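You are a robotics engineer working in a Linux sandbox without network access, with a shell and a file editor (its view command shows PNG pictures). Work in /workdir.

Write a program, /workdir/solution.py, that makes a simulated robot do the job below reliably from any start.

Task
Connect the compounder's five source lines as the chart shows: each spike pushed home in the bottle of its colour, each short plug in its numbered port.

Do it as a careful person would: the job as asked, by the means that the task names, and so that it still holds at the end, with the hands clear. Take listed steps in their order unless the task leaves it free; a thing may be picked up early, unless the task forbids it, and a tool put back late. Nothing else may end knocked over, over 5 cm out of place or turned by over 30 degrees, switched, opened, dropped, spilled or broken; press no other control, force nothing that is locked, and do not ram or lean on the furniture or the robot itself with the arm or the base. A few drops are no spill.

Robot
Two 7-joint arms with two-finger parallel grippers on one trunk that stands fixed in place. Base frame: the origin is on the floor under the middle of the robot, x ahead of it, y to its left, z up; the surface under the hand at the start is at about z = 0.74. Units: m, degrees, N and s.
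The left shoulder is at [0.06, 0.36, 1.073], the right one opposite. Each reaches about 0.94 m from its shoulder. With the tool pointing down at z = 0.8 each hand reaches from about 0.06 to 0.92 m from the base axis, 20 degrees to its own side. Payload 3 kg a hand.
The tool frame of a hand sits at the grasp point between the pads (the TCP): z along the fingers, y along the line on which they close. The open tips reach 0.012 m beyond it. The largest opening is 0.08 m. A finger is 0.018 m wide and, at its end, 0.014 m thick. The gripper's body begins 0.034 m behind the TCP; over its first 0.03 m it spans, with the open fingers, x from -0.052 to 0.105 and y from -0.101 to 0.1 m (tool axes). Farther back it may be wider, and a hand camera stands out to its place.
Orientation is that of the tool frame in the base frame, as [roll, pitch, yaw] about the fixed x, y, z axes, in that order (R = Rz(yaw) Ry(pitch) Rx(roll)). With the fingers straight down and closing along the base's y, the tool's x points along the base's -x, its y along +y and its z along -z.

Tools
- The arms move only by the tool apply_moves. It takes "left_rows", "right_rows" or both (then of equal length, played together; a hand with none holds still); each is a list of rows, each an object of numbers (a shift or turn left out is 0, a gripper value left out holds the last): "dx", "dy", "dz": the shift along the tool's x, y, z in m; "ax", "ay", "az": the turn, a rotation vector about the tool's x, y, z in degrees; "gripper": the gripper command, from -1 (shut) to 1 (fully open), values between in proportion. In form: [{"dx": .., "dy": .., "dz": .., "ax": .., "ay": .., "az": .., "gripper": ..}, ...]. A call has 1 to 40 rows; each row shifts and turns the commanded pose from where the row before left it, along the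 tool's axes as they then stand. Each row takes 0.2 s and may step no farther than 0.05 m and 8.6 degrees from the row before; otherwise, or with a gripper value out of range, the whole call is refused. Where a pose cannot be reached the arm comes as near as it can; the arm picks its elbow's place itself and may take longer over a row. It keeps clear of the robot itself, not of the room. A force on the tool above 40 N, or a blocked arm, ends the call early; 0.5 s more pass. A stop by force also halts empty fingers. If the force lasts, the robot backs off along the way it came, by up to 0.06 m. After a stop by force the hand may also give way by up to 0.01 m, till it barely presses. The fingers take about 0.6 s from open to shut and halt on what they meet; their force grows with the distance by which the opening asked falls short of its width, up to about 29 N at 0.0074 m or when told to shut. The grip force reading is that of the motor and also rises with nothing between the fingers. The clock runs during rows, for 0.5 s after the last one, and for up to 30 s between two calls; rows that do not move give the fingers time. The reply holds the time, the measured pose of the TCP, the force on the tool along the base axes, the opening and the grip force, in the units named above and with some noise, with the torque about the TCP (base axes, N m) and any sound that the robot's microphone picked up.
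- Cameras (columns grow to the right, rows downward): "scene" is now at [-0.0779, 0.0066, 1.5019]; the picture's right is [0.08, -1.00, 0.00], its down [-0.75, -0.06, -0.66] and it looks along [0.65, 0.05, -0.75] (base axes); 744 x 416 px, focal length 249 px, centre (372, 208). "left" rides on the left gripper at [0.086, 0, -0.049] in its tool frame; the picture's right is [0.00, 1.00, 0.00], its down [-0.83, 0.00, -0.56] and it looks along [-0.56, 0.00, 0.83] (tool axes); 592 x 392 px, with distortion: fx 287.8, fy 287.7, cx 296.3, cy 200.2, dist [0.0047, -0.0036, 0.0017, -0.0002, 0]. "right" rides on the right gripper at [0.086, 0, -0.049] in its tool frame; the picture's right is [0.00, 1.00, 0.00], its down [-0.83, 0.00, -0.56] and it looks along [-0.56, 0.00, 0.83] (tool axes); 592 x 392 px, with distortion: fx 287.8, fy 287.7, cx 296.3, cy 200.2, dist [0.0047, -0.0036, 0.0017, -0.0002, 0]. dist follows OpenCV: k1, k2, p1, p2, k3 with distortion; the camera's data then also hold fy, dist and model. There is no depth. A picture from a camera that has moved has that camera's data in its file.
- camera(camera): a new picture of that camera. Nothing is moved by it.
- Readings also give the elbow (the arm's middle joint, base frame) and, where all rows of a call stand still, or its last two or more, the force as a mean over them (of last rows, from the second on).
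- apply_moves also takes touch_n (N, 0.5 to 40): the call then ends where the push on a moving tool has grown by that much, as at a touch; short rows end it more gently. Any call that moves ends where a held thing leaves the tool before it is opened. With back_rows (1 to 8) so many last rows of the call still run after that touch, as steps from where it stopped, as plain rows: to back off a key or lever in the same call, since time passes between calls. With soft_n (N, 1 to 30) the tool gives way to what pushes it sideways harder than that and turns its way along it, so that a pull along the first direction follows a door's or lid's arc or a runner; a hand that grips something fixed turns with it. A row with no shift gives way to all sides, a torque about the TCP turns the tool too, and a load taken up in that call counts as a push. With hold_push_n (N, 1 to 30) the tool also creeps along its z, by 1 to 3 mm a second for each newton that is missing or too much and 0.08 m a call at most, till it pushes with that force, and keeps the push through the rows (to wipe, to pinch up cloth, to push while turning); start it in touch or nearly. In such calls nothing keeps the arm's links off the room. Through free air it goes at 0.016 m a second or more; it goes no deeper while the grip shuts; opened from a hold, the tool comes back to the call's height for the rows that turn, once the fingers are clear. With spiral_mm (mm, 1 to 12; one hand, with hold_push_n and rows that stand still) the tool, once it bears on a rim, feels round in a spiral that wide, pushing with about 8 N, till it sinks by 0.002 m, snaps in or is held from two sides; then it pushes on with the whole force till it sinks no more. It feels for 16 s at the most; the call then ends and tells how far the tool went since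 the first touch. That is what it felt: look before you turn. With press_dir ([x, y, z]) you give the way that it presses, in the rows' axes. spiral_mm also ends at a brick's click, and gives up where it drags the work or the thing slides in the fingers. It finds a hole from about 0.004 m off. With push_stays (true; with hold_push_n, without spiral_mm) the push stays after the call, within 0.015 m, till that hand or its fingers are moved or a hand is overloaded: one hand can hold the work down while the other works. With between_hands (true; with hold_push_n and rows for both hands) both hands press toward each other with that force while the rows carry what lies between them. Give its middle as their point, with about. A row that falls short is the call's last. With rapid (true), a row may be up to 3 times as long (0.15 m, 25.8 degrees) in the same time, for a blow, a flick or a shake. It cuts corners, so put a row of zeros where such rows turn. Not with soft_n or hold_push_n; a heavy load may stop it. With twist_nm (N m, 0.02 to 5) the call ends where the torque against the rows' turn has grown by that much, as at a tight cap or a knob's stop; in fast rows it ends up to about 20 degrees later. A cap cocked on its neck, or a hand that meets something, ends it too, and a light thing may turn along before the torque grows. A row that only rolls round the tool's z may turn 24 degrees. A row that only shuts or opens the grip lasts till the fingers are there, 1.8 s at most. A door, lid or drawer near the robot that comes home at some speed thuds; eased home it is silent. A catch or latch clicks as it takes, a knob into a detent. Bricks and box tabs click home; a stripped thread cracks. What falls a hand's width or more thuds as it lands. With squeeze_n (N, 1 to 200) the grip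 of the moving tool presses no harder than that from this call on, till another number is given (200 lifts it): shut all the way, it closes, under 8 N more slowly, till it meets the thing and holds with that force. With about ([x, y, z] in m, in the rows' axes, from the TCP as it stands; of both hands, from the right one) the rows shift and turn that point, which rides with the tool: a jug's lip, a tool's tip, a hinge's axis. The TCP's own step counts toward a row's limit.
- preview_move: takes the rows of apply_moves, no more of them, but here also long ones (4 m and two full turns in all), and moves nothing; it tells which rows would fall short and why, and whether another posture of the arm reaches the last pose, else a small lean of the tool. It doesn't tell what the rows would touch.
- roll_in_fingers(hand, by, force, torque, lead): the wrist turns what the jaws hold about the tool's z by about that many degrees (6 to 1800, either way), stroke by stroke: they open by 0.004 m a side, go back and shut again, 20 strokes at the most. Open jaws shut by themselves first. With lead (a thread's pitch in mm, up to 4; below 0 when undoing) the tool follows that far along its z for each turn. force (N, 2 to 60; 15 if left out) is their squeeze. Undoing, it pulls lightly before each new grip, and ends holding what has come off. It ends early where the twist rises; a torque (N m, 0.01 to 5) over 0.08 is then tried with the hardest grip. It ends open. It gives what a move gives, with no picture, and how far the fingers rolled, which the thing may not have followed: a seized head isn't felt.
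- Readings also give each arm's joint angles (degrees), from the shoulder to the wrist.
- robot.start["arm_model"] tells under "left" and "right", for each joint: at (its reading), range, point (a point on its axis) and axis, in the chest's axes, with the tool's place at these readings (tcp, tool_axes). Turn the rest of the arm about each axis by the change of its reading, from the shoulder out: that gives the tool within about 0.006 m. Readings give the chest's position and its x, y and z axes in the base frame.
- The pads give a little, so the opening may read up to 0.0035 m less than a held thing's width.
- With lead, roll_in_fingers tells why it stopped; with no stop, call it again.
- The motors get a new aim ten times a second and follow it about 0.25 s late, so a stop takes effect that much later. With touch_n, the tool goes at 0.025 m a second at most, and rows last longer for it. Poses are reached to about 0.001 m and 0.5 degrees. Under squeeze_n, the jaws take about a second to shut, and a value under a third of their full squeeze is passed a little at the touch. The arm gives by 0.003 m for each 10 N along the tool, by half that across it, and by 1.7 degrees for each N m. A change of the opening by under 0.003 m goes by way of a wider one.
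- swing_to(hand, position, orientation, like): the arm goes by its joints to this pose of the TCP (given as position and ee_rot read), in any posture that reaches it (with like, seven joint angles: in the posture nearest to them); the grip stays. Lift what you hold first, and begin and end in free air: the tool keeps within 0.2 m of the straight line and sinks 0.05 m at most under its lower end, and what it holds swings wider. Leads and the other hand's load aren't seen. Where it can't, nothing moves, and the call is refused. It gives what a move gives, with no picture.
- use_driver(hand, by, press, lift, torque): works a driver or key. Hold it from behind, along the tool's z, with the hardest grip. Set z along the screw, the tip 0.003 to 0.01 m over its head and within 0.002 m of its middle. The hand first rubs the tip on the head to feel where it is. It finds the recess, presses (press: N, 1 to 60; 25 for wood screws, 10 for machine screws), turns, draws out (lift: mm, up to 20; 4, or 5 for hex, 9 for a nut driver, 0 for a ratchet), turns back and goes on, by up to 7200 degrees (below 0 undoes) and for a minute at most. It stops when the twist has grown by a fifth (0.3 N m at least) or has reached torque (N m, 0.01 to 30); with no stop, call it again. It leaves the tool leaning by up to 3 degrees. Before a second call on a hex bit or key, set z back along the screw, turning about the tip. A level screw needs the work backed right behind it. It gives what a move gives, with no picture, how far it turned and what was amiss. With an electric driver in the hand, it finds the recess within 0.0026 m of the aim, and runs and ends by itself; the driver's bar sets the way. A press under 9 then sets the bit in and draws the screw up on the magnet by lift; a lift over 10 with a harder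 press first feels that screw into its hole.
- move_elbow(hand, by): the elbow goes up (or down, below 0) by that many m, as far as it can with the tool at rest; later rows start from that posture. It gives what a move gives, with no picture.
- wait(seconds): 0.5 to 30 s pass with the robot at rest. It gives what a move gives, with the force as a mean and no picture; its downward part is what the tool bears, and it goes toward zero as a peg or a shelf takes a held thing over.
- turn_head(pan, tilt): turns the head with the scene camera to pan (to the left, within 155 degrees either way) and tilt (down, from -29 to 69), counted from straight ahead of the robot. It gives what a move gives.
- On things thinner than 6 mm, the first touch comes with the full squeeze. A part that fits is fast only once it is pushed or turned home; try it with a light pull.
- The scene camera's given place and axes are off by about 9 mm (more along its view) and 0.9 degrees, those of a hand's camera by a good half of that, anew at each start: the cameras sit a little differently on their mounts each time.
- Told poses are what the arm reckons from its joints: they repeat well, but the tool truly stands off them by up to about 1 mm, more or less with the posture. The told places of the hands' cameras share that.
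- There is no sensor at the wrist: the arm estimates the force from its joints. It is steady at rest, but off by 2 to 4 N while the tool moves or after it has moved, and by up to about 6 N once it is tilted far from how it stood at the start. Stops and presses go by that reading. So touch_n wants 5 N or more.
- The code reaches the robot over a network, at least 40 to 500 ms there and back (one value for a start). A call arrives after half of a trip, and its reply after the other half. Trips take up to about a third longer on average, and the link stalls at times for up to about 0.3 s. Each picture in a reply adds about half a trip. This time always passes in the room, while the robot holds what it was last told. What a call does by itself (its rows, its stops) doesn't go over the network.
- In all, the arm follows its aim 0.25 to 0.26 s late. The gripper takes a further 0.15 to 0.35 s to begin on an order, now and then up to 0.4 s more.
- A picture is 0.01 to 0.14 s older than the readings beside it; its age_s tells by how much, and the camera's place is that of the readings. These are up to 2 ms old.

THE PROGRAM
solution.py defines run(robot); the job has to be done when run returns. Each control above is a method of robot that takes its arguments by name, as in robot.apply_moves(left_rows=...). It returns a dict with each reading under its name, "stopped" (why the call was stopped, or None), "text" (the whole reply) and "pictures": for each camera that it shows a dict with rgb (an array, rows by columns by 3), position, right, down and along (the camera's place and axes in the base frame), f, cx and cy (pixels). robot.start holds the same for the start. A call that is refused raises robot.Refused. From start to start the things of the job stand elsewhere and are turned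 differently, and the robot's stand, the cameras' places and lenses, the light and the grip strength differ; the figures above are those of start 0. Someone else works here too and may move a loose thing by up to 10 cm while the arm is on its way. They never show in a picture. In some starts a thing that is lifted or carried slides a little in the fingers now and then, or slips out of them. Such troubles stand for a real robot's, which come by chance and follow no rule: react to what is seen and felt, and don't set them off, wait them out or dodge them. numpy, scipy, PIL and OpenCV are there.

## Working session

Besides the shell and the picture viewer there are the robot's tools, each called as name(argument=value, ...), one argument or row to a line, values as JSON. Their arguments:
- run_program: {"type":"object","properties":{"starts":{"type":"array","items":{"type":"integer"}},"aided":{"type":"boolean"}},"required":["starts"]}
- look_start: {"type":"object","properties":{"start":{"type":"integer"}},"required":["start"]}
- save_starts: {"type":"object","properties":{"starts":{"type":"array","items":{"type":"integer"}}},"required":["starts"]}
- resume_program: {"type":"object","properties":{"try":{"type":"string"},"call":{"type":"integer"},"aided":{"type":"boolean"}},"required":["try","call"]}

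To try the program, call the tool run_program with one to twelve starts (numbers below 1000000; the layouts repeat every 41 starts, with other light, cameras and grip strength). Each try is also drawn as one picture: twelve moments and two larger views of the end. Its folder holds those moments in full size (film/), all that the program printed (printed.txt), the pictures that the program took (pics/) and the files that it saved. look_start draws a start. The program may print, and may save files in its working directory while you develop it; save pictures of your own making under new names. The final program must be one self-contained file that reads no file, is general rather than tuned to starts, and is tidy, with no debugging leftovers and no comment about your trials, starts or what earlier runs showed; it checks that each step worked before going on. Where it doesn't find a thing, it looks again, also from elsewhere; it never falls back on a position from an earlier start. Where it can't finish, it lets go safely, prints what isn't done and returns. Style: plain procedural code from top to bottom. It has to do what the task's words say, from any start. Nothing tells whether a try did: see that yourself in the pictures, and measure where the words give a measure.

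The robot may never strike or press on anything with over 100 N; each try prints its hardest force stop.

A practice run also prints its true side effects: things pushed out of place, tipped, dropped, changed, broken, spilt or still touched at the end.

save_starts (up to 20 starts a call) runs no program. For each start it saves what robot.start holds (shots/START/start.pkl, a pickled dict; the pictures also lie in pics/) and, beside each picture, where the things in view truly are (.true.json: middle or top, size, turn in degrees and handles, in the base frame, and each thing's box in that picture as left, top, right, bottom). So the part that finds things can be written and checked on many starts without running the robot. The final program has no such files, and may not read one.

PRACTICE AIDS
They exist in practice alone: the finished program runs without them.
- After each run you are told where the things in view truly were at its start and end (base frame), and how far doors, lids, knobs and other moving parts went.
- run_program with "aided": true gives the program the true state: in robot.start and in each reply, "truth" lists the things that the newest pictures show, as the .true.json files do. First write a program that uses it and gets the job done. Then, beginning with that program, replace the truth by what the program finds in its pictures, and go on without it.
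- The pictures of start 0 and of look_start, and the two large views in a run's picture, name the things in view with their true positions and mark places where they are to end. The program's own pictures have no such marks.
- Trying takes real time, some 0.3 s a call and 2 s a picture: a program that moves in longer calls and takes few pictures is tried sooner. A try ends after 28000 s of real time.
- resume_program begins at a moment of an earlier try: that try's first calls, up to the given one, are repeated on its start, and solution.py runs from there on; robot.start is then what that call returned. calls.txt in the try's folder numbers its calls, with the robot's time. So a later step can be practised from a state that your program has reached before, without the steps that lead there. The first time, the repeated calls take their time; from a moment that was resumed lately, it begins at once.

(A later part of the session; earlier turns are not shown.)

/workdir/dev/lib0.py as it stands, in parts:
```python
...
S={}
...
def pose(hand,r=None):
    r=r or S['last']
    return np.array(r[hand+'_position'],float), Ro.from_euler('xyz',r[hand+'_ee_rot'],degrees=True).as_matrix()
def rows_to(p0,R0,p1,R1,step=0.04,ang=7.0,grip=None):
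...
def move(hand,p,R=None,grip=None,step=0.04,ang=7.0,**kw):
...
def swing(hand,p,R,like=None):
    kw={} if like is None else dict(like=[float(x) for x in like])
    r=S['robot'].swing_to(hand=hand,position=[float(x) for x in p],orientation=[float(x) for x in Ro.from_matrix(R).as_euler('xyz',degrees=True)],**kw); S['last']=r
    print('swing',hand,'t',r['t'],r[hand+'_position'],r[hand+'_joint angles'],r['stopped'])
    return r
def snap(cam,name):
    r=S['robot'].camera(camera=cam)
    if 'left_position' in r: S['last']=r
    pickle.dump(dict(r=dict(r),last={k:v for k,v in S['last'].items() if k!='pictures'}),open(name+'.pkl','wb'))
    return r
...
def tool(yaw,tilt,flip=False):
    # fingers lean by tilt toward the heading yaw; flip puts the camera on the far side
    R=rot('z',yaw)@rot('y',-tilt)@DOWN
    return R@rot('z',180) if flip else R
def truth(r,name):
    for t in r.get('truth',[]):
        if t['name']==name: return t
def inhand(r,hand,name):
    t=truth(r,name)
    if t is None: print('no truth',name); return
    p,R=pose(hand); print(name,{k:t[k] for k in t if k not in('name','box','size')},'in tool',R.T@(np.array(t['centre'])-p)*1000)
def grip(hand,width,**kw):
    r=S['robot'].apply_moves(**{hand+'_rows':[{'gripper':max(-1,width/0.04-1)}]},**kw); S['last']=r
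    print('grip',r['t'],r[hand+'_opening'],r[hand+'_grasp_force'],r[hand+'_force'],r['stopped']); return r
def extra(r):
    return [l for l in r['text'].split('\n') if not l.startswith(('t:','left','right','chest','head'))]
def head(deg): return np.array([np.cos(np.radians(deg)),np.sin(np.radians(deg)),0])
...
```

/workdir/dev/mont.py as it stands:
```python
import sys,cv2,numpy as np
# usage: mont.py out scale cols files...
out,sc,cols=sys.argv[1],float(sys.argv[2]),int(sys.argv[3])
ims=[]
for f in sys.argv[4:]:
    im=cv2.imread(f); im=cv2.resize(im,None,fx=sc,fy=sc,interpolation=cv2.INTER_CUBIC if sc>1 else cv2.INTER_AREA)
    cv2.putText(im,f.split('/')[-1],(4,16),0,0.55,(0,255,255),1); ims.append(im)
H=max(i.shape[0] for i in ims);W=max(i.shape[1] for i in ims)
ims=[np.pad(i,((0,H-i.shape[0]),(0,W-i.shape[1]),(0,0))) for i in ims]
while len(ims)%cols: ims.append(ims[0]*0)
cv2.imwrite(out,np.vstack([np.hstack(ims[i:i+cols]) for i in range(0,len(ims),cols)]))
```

View /workdir/v/a.png

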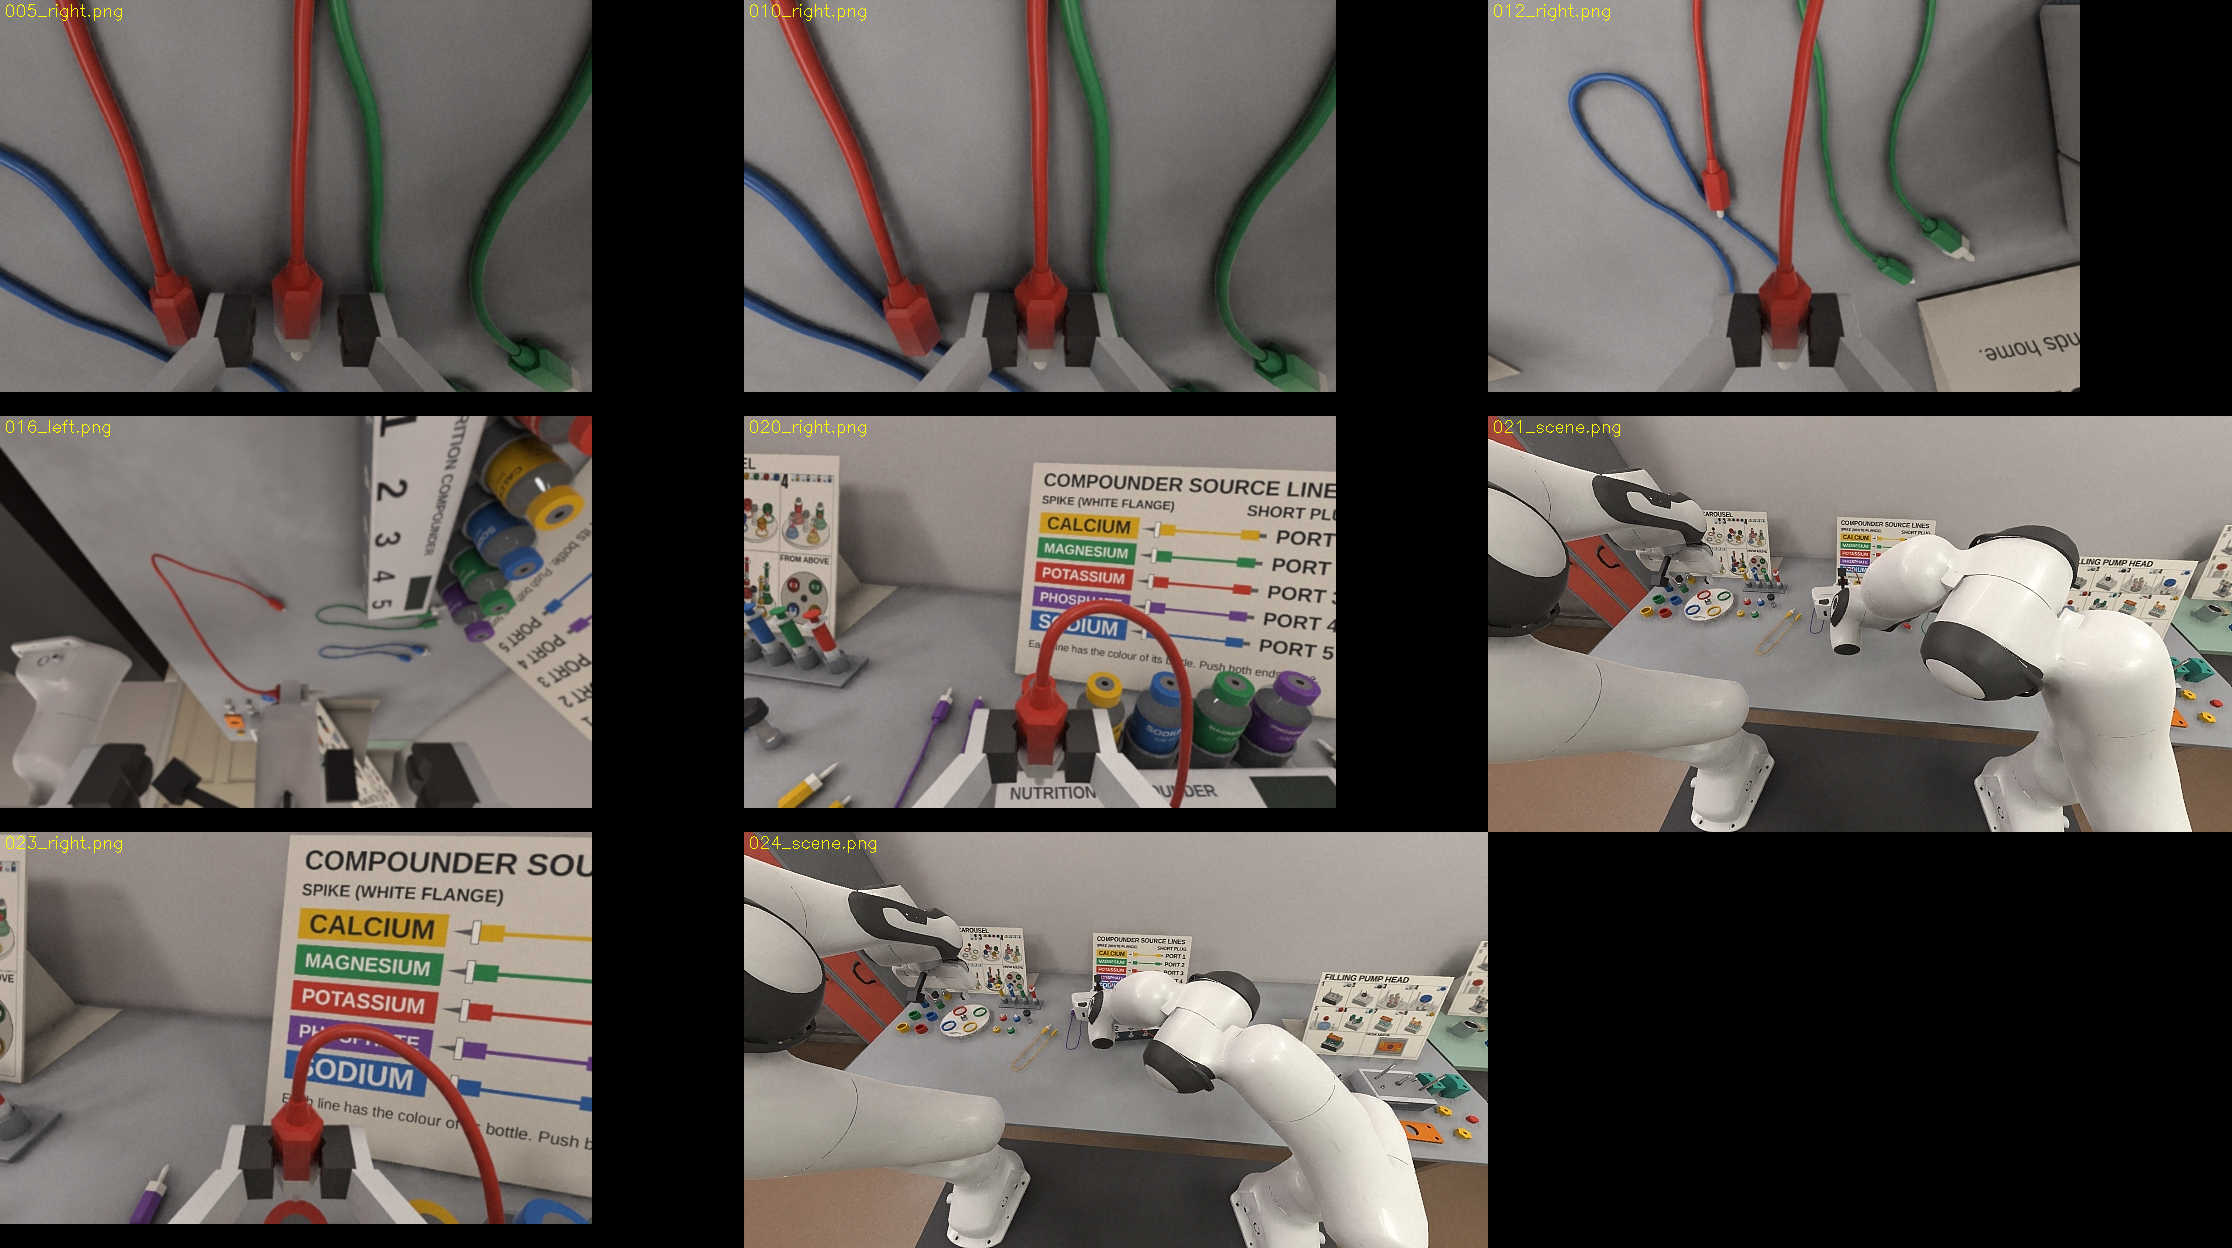

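```bash
cd /workdir; cat > dev/e4.py <<'EOF'
def step(hand,d,**kw):
    p,R=pose(hand); d=R.T@np.array(d,float)
    r=S['robot'].apply_moves(**{hand+'_rows':[dict(dx=float(d[0]),dy=float(d[1]),dz=float(d[2]))]},**kw); S['last']=r
    print('step',r['t'],r[hand+'_position'],r[hand+'_force'],r[hand+'_ft_torque'],r[hand+'_opening'],extra(r)); return r
def run(robot):
    S['robot']=robot; S['last']=robot.start
    b=np.array([0.688,0.152,0.866])
    r=move('right',b+0.041*Z-0.008*head(10),tool(10,90,True))
    inhand(snap('right','r4'),'right','red line spike')
    for i in range(14):
        r=step('right',-0.002*Z)
        if r['right_force'][2]>22 or r['stopped']: break
    inhand(snap('right','r5'),'right','red line spike')
    step('right',0.003*Z)
    step('right',0.003*Z)
    step('right',0.002*Z)
    inhand(snap('right','r6'),'right','red line spike')
EOF
cat dev/lib0.py dev/e4.py > solution.py
```

```text
(no output)
```

resume_program(
  try="runs/005_start0",
  call=18,
  aided=true,
)

```text
start 0: the program ran to its end; ended at 51 s after 21 calls; force stops 0; side effects: sl red line spike is still touched; picture: runs/006_start0/film.png
truly, at the start (base frame, m): red source line middle [0.536, -0.242, 0.743]; red line spike middle [0.664, -0.271, 0.747], turned -113.0 degrees; red line plug middle [0.645, -0.311, 0.746], turned -113.0 degrees; yellow source line middle [0.496, 0.404, 0.743]; yellow line spike middle [0.624, 0.374, 0.747], turned -113.0 degrees; yellow line plug middle [0.605, 0.335, 0.746], turned -113.0 degrees; blue source line middle [0.648, -0.331, 0.743]; blue line spike middle [0.78, -0.323, 0.747], turned -118.0 degrees; blue line plug middle [0.757, -0.361, 0.746], turned -118.0 degrees; green source line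 middle [0.635, -0.211, 0.743]; green line spike middle [0.745, -0.178, 0.747], turned -61.0 degrees; green line plug middle [0.764, -0.218, 0.746], turned -61.0 degrees; purple source line middle [0.614, 0.255, 0.743]; purple line spike middle [0.742, 0.286, 0.747], turned -86.0 degrees; purple line plug middle [0.743, 0.242, 0.746], turned -86.0 degrees; potassium bottle middle [0.688, 0.152, 0.814], turned -80.0 degrees
truly, at the end (base frame, m): red source line middle [0.635, 0.05, 0.842]; red line spike middle [0.688, 0.152, 0.875], turned 99.0 degrees; yellow source line middle [0.496, 0.404, 0.743]; yellow line spike middle [0.624, 0.374, 0.747], turned -113.0 degrees; yellow line plug middle [0.605, 0.335, 0.746], turned -113.0 degrees; purple source line middle [0.614, 0.255, 0.743]; purple line spike middle [0.742, 0.286, 0.747], turned -86.0 degrees; purple line plug middle [0.743, 0.242, 0.746], turned -86.0 degrees; potassium bottle middle [0.688, 0.152, 0.816], turned -80.0 degrees; calcium bottle middle [0.698, 0.096, 0.814], turned -80.0 degrees; sodium bottle middle [0.708, 0.04, 0.814], turned -80.0 degrees; nutrition compounder middle [0.665, 0.032, 0.771], turned -80.0 degrees; magnesium bottle middle [0.719, -0.016, 0.814], turned -80.0 degrees; phosphate bottle middle [0.729, -0.072, 0.814], turned -80.0 degrees; line chart middle [0.905, -0.002, 0.873], turned -91.0 degrees; carrying knob middle [0.66, 0.46, 0.773], turned 90.0 degrees
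move right t 32.3 [0.6793 0.1505 0.9065] err [-0.8215 -0.1108 -0.5   ] 0.2 F [0.1, -1.2, 2.5] op 0.0156 q [68.6, 53.8, -29.3, 87.8, -123.3, 45.4, -17.3] stop None []
red line spike {'centre': [0.687, 0.152, 0.895], 'yaw': 99.0, 'tilt': 1, 'foot_top_z': [0.869, 0.921]} in tool [-11.5     -0.1675   7.843 ]
step 33.8 [0.6796, 0.1502, 0.9046] [0.8, -1.2, 2.6] [0.24, 0.19, 0.37] 0.0156 []
step 34.9 [0.6796, 0.1506, 0.9024] [1.4, -1.4, 2.8] [0.22, 0.08, 0.41] 0.0156 []
step 36.1 [0.6802, 0.1505, 0.9005] [-1.1, -1.4, 2.5] [0.18, 0.18, 0.43] 0.0156 []
step 37.1 [0.6802, 0.1508, 0.899] [-0.5, -2.8, 2.4] [0.2, 0.04, 0.56] 0.0156 []
step 38.1 [0.6801, 0.1505, 0.8976] [0.2, -3.2, 5.7] [0.24, 0.19, 0.42] 0.0156 []
step 39.1 [0.6799, 0.1505, 0.8964] [-0.8, -3.0, 6.7] [0.26, 0.12, 0.47] 0.0156 []
step 40.1 [0.68, 0.1506, 0.8934] [-1.4, -3.2, 6.5] [0.22, 0.25, 0.54] 0.0156 []
step 41.1 [0.68, 0.1507, 0.8911] [0.2, -2.8, 5.5] [0.36, 0.12, 0.54] 0.0156 []
step 42.1 [0.68, 0.1505, 0.8905] [-0.5, -2.8, 7.3] [0.31, 0.11, 0.48] 0.0156 []
step 43.1 [0.6802, 0.1508, 0.8896] [-1.0, -3.1, 11.9] [0.32, 0.27, 0.47] 0.0156 []
step 44.1 [0.6804, 0.151, 0.889] [-1.9, -2.6, 12.5] [0.31, 0.13, 0.34] 0.0156 []
step 45.1 [0.6805, 0.1512, 0.8885] [-2.2, -3.2, 14.5] [0.3, 0.18, 0.4] 0.0156 []
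step 46.1 [0.6802, 0.1508, 0.8852] [-2.1, -4.6, 13.0] [0.13, 0.23, 0.54] 0.0156 []
step 47.1 [0.6802, 0.1509, 0.8841] [-2.4, -4.4, 13.1] [0.1, 0.16, 0.46] 0.0156 ['heard: snap']
red line spike {'centre': [0.688, 0.152, 0.873], 'yaw': 99.0, 'tilt': 0, 'foot_top_z': [0.847, 0.899]} in tool [-11.1392   0.2593   7.8173]
step 48.6 [0.6802, 0.1508, 0.884] [-0.7, -3.6, 8.1] [0.16, 0.14, 0.53] 0.0156 []
step 49.8 [0.68, 0.1506, 0.884] [-0.2, -1.8, 1.5] [0.19, 0.26, 0.43] 0.0156 []
step 50.9 [0.6805, 0.1506, 0.8862] [1.2, -1.1, 0.5] [0.17, 0.13, 0.38] 0.0156 []
red line spike {'centre': [0.688, 0.152, 0.875], 'yaw': 99.0, 'tilt': 1, 'foot_top_z': [0.849, 0.901]} in tool [-11.2     -0.103    7.6289]
```

```bash
cd /workdir; D=$(ls -d runs/*/ | tail -1); echo $D; cat $D/printed.txt | cut -c1-260
```

```text
runs/006_start0/
move right t 32.3 [0.6793 0.1505 0.9065] err [-0.8215 -0.1108 -0.5   ] 0.2 F [0.1, -1.2, 2.5] op 0.0156 q [68.6, 53.8, -29.3, 87.8, -123.3, 45.4, -17.3] stop None []
red line spike {'centre': [0.687, 0.152, 0.895], 'yaw': 99.0, 'tilt': 1, 'foot_top_z': [0.869, 0.921]} in tool [-11.5     -0.1675   7.843 ]
step 33.8 [0.6796, 0.1502, 0.9046] [0.8, -1.2, 2.6] [0.24, 0.19, 0.37] 0.0156 []
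step 34.9 [0.6796, 0.1506, 0.9024] [1.4, -1.4, 2.8] [0.22, 0.08, 0.41] 0.0156 []
step 36.1 [0.6802, 0.1505, 0.9005] [-1.1, -1.4, 2.5] [0.18, 0.18, 0.43] 0.0156 []
step 37.1 [0.6802, 0.1508, 0.899] [-0.5, -2.8, 2.4] [0.2, 0.04, 0.56] 0.0156 []
step 38.1 [0.6801, 0.1505, 0.8976] [0.2, -3.2, 5.7] [0.24, 0.19, 0.42] 0.0156 []
step 39.1 [0.6799, 0.1505, 0.8964] [-0.8, -3.0, 6.7] [0.26, 0.12, 0.47] 0.0156 []
step 40.1 [0.68, 0.1506, 0.8934] [-1.4, -3.2, 6.5] [0.22, 0.25, 0.54] 0.0156 []
step 41.1 [0.68, 0.1507, 0.8911] [0.2, -2.8, 5.5] [0.36, 0.12, 0.54] 0.0156 []
step 42.1 [0.68, 0.1505, 0.8905] [-0.5, -2.8, 7.3] [0.31, 0.11, 0.48] 0.0156 []
step 43.1 [0.6802, 0.1508, 0.8896] [-1.0, -3.1, 11.9] [0.32, 0.27, 0.47] 0.0156 []
step 44.1 [0.6804, 0.151, 0.889] [-1.9, -2.6, 12.5] [0.31, 0.13, 0.34] 0.0156 []
step 45.1 [0.6805, 0.1512, 0.8885] [-2.2, -3.2, 14.5] [0.3, 0.18, 0.4] 0.0156 []
step 46.1 [0.6802, 0.1508, 0.8852] [-2.1, -4.6, 13.0] [0.13, 0.23, 0.54] 0.0156 []
step 47.1 [0.6802, 0.1509, 0.8841] [-2.4, -4.4, 13.1] [0.1, 0.16, 0.46] 0.0156 ['heard: snap']
red line spike {'centre': [0.688, 0.152, 0.873], 'yaw': 99.0, 'tilt': 0, 'foot_top_z': [0.847, 0.899]} in tool [-11.1392   0.2593   7.8173]
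step 48.6 [0.6802, 0.1508, 0.884] [-0.7, -3.6, 8.1] [0.16, 0.14, 0.53] 0.0156 []
step 49.8 [0.68, 0.1506, 0.884] [-0.2, -1.8, 1.5] [0.19, 0.26, 0.43] 0.0156 []
step 50.9 [0.6805, 0.1506, 0.8862] [1.2, -1.1, 0.5] [0.17, 0.13, 0.38] 0.0156 []
red line spike {'centre': [0.688, 0.152, 0.875], 'yaw': 99.0, 'tilt': 1, 'foot_top_z': [0.849, 0.901]} in tool [-11.2     -0.103    7.6289]
```

```bash
cd /workdir; tail -8 runs/006_start0/calls.txt; cat >> dev/lib0.py <<'EOF'
def step(hand,d,**kw):
    p,R=pose(hand); d=R.T@np.array(d,float)
    r=S['robot'].apply_moves(**{hand+'_rows':[dict(dx=float(d[0]),dy=float(d[1]),dz=float(d[2]))]},**kw); S['last']=r
    print('step',r['t'],r[hand+'_position'],r[hand+'_force'],r[hand+'_ft_torque'],r[hand+'_opening'],extra(r)); return r
EOF
cat > dev/e5.py <<'EOF'
def run(robot):
    S['robot']=robot; S['last']=robot.start
    step('right',-0.002*Z)
    grip('right',0.03)
    p,R=pose('right')
    move('right',p-0.04*head(10))
    snap('right','r0')
    move('right',p-0.14*head(10)+0.06*Z)
    snap('right','r1')
    swing('right',[0.5,-0.05,0.95],tool(0,0),like=[24.3, 7.7, 10.8, 128.0, -1.5, 44.3, 36.2])
    r=snap('right','r2'); t=truth(r,'red line plug'); print(t)
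    snap('scene','s0')
EOF
cat dev/lib0.py dev/e5.py > solution.py
```

```text
32 45.1 s apply_moves
33 46.1 s apply_moves
34 47.1 s apply_moves
35 47.4 s camera
36 48.6 s apply_moves
37 49.8 s apply_moves
38 50.9 s apply_moves
39 51.2 s camera
```

resume_program(
  try="runs/006_start0",
  call=38,
  aided=true,
)

```text
start 0: the program ran to its end; ended at 61 s after 9 calls; force stops 0; side effects: none; picture: runs/007_start0/film.png
truly, at the start (base frame, m): red source line middle [0.536, -0.242, 0.743]; red line spike middle [0.664, -0.271, 0.747], turned -113.0 degrees; red line plug middle [0.645, -0.311, 0.746], turned -113.0 degrees; yellow source line middle [0.496, 0.404, 0.743]; yellow line spike middle [0.624, 0.374, 0.747], turned -113.0 degrees; yellow line plug middle [0.605, 0.335, 0.746], turned -113.0 degrees; blue source line middle [0.648, -0.331, 0.743]; blue line spike middle [0.78, -0.323, 0.747], turned -118.0 degrees; blue line plug middle [0.757, -0.361, 0.746], turned -118.0 degrees; green source line middle [0.635, -0.211, 0.743]; green line spike middle [0.745, -0.178, 0.747], turned -61.0 degrees; green line plug middle [0.764, -0.218, 0.746], turned -61.0 degrees; purple source line middle [0.614, 0.255, 0.743]; purple line spike middle [0.742, 0.286, 0.747], turned -86.0 degrees; purple line plug middle [0.743, 0.242, 0.746], turned -86.0 degrees; potassium bottle middle [0.688, 0.152, 0.814], turned -80.0 degrees
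truly, at the end (base frame, m): red source line middle [0.635, 0.05, 0.841]; red line spike middle [0.688, 0.152, 0.873], turned 99.0 degrees; red line plug middle [0.578, -0.118, 0.75], turned 125.0 degrees; yellow source line middle [0.496, 0.404, 0.743]; yellow line spike middle [0.624, 0.374, 0.747], turned -113.0 degrees; yellow line plug middle [0.605, 0.335, 0.746], turned -113.0 degrees; blue source line middle [0.648, -0.331, 0.743]; blue line spike middle [0.78, -0.323, 0.747], turned -118.0 degrees; blue line plug middle [0.757, -0.361, 0.746], turned -118.0 degrees; green source line middle [0.633, -0.212, 0.743]; green line spike middle [0.745, -0.178, 0.747], turned -61.0 degrees; green line plug middle [0.761, -0.219, 0.746], turned -59.0 degrees; purple source line middle [0.614, 0.255, 0.743]; purple line spike middle [0.742, 0.286, 0.747], turned -86.0 degrees; purple line plug middle [0.743, 0.242, 0.746], turned -86.0 degrees; nutrition compounder middle [0.665, 0.032, 0.771], turned -80.0 degrees
step 51.9 [0.6801, 0.1509, 0.8844] [-0.2, -1.2, 0.9] [0.17, 0.15, 0.31] 0.0156 []
grip 53.3 0.0295 0.1 [0.2, -0.8, 3.7] None
move right t 54.3 [0.6418 0.1428 0.8846] err [ 0.9923 -1.2541 -0.2   ] 0.5 F [0.1, -1.3, 2.0] op 0.0295 q [73.3, 52.5, -30.1, 95.1, -122.9, 49.4, -14.0] stop None []
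move right t 56.1 [0.5407 0.1277 0.9448] err [-1.6269  1.0107 -0.    ] 0.1 F [1.9, -2.8, 3.5] op 0.0295 q [84.7, 34.6, -31.3, 116.3, -121.5, 56.6, -17.0] stop None []
swing right t 60.4 [0.5003, -0.0498, 0.9499] [27.7, 7.8, 7.5, 128.2, -1.5, 44.2, 36.2] None
{'name': 'red line plug', 'centre': [0.578, -0.118, 0.75], 'size': [0.015, 0.013, 0.035], 'yaw': 125.0, 'tilt': 58, 'foot_top_z': [0.733, 0.768]}
```

```bash
cd /workdir; D=$(ls -d runs/*/ | tail -1); echo $D; ls $D/pics; python3 dev/mont.py v/a.png 1.3 2 $(ls $D/pics/*.png | tail -n 4)
```

```text
runs/007_start0/
053_right.json
053_right.png
055_right.json
055_right.png
058_right.json
058_right.png
059_scene.json
059_scene.png
```

View /workdir/v/a.png

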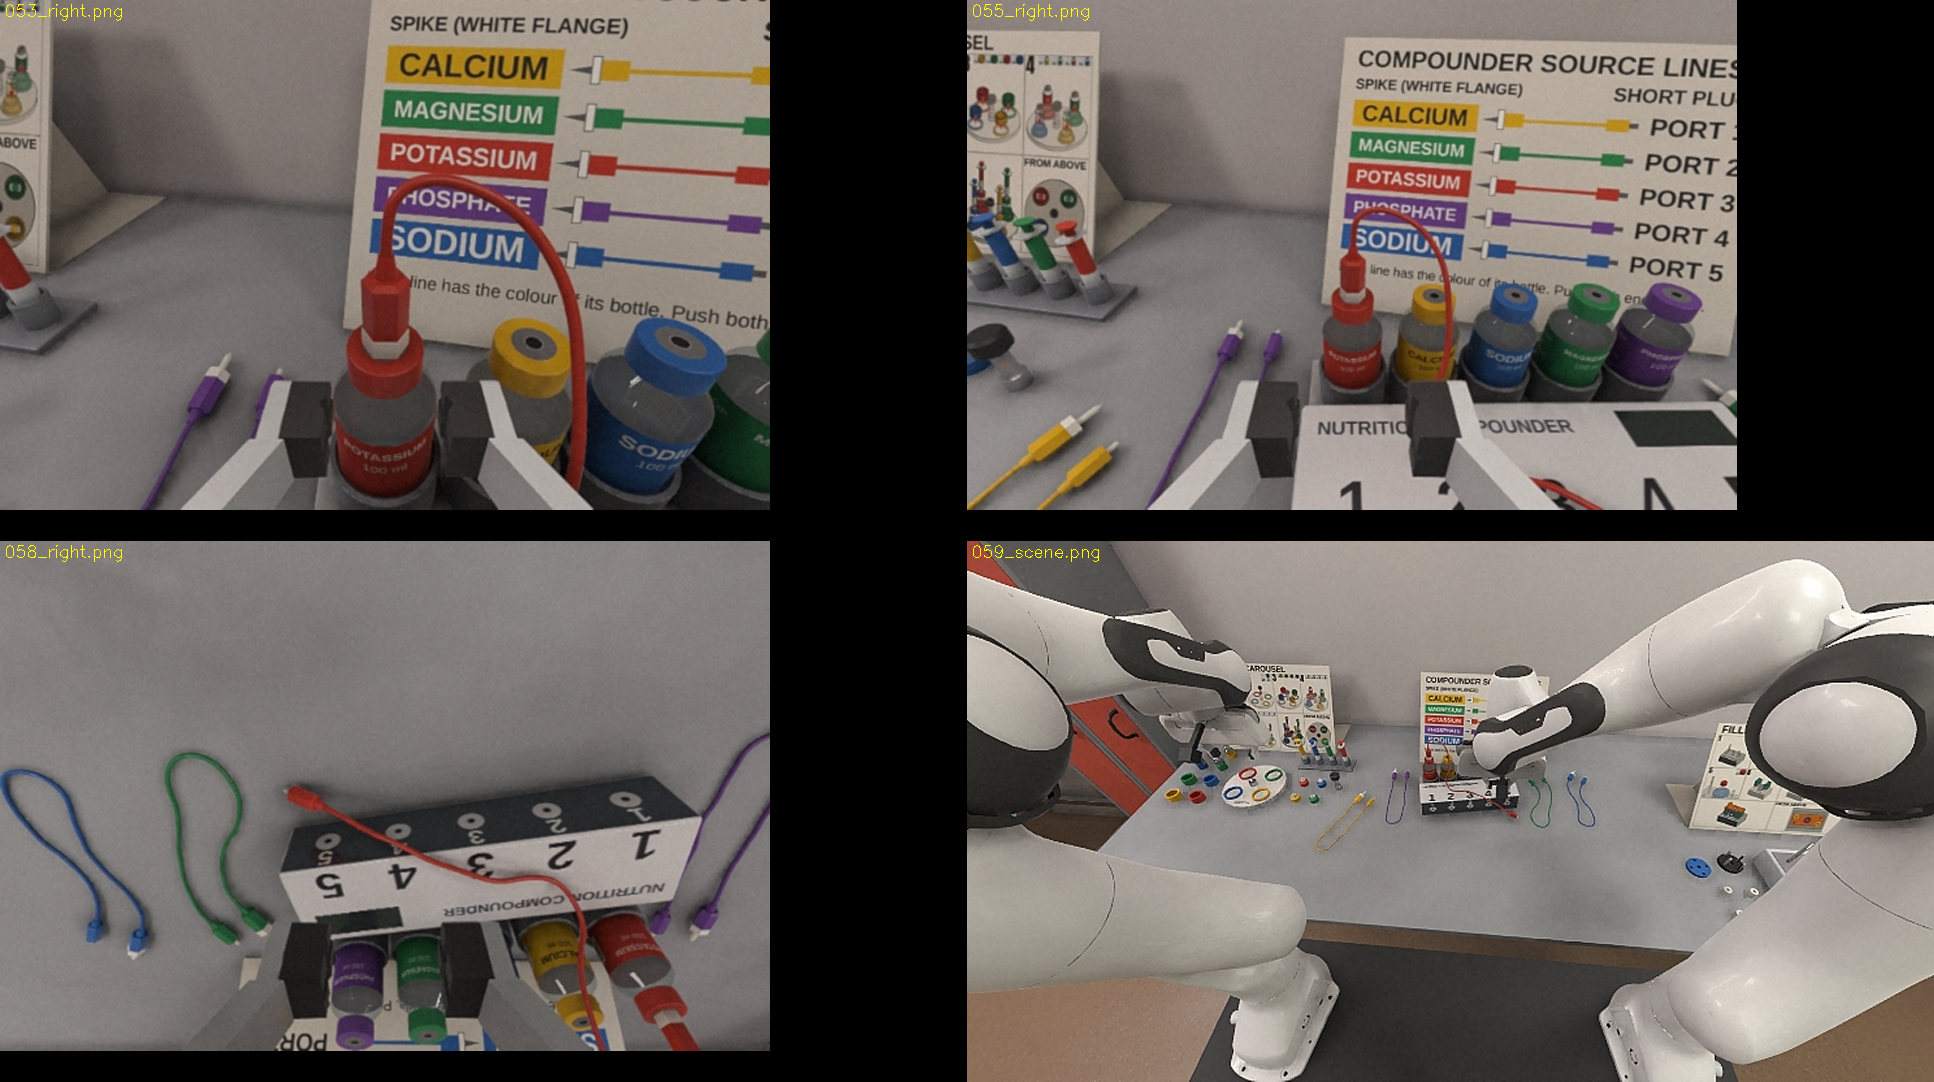

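```bash
cd /workdir; cat > dev/e6.py <<'EOF'
def move2(L,Rr,step=0.045,ang=8.0):
    ps={h:pose(h) for h in('left','right')}; T=dict(left=L,right=Rr)
    n=max(len(rows_to(*ps[h],np.array(T[h][0],float),T[h][1],step,ang)) for h in T)
    rows={}
    for h in T:
        p0,R0=ps[h]; p1=np.array(T[h][0],float); R1=T[h][1]
        rv=Ro.from_matrix(R0.T@R1).as_rotvec(degrees=True); R=R0.copy(); dR=Ro.from_rotvec(rv/n,degrees=True).as_matrix(); out=[]
        for i in range(n):
            d=R.T@(p1-p0)/n; out.append({k:float(v) for k,v in dict(dx=d[0],dy=d[1],dz=d[2],ax=rv[0]/n,ay=rv[1]/n,az=rv[2]/n).items()}); R=R@dR
        rows[h+'_rows']=out
    r=S['robot'].apply_moves(**rows); S['last']=r
    print(r['t'],[(np.round(np.array(r[h+'_position'])-T[h][0],4),r[h+'_joint angles']) for h in T],r['stopped'])
def run(robot):
    import time
    S['robot']=robot; S['last']=robot.start; print('wall',time.time())
    move2(([0.47,0.34,1.02],tool(-20,0)),([0.47,-0.30,1.02],tool(20,0)))
    c=None
    for cam in('scene','left','right'):
        r=snap(cam,cam+'0'); c=c or truth(r,'nutrition compounder')
    if c is None: print('none'); c=dict(centre=[0.69,0.03,0.77],yaw=-90)
    yaw=c['yaw']+90; ex,ey=head(yaw),head(yaw+90); o=np.array(c['centre'])*[1,1,0]-0.08*ex
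    w=o+0.02*head(0)
    move2((w+[0.08,0.30,1.06],tool(0,-25)),(w+[0.08,-0.33,1.06],tool(0,-25)))
    snap('left','left1'); snap('right','right1')
    move2((o-0.11*ex+0.14*ey+0.95*Z,tool(yaw-30,5)),(w+[-0.1,-0.45,1.03],tool(10,-10)))
    snap('left','left2'); snap('right','right2')
    move2((w+[-0.1,0.42,1.03],tool(-10,-10)),(o-0.11*ex-0.14*ey+0.95*Z,tool(yaw+30,5)))
    snap('left','left3'); snap('right','right3')
    print('wall',time.time())
EOF
cat dev/lib0.py dev/e6.py > solution.py
```

```text
(no output)
```

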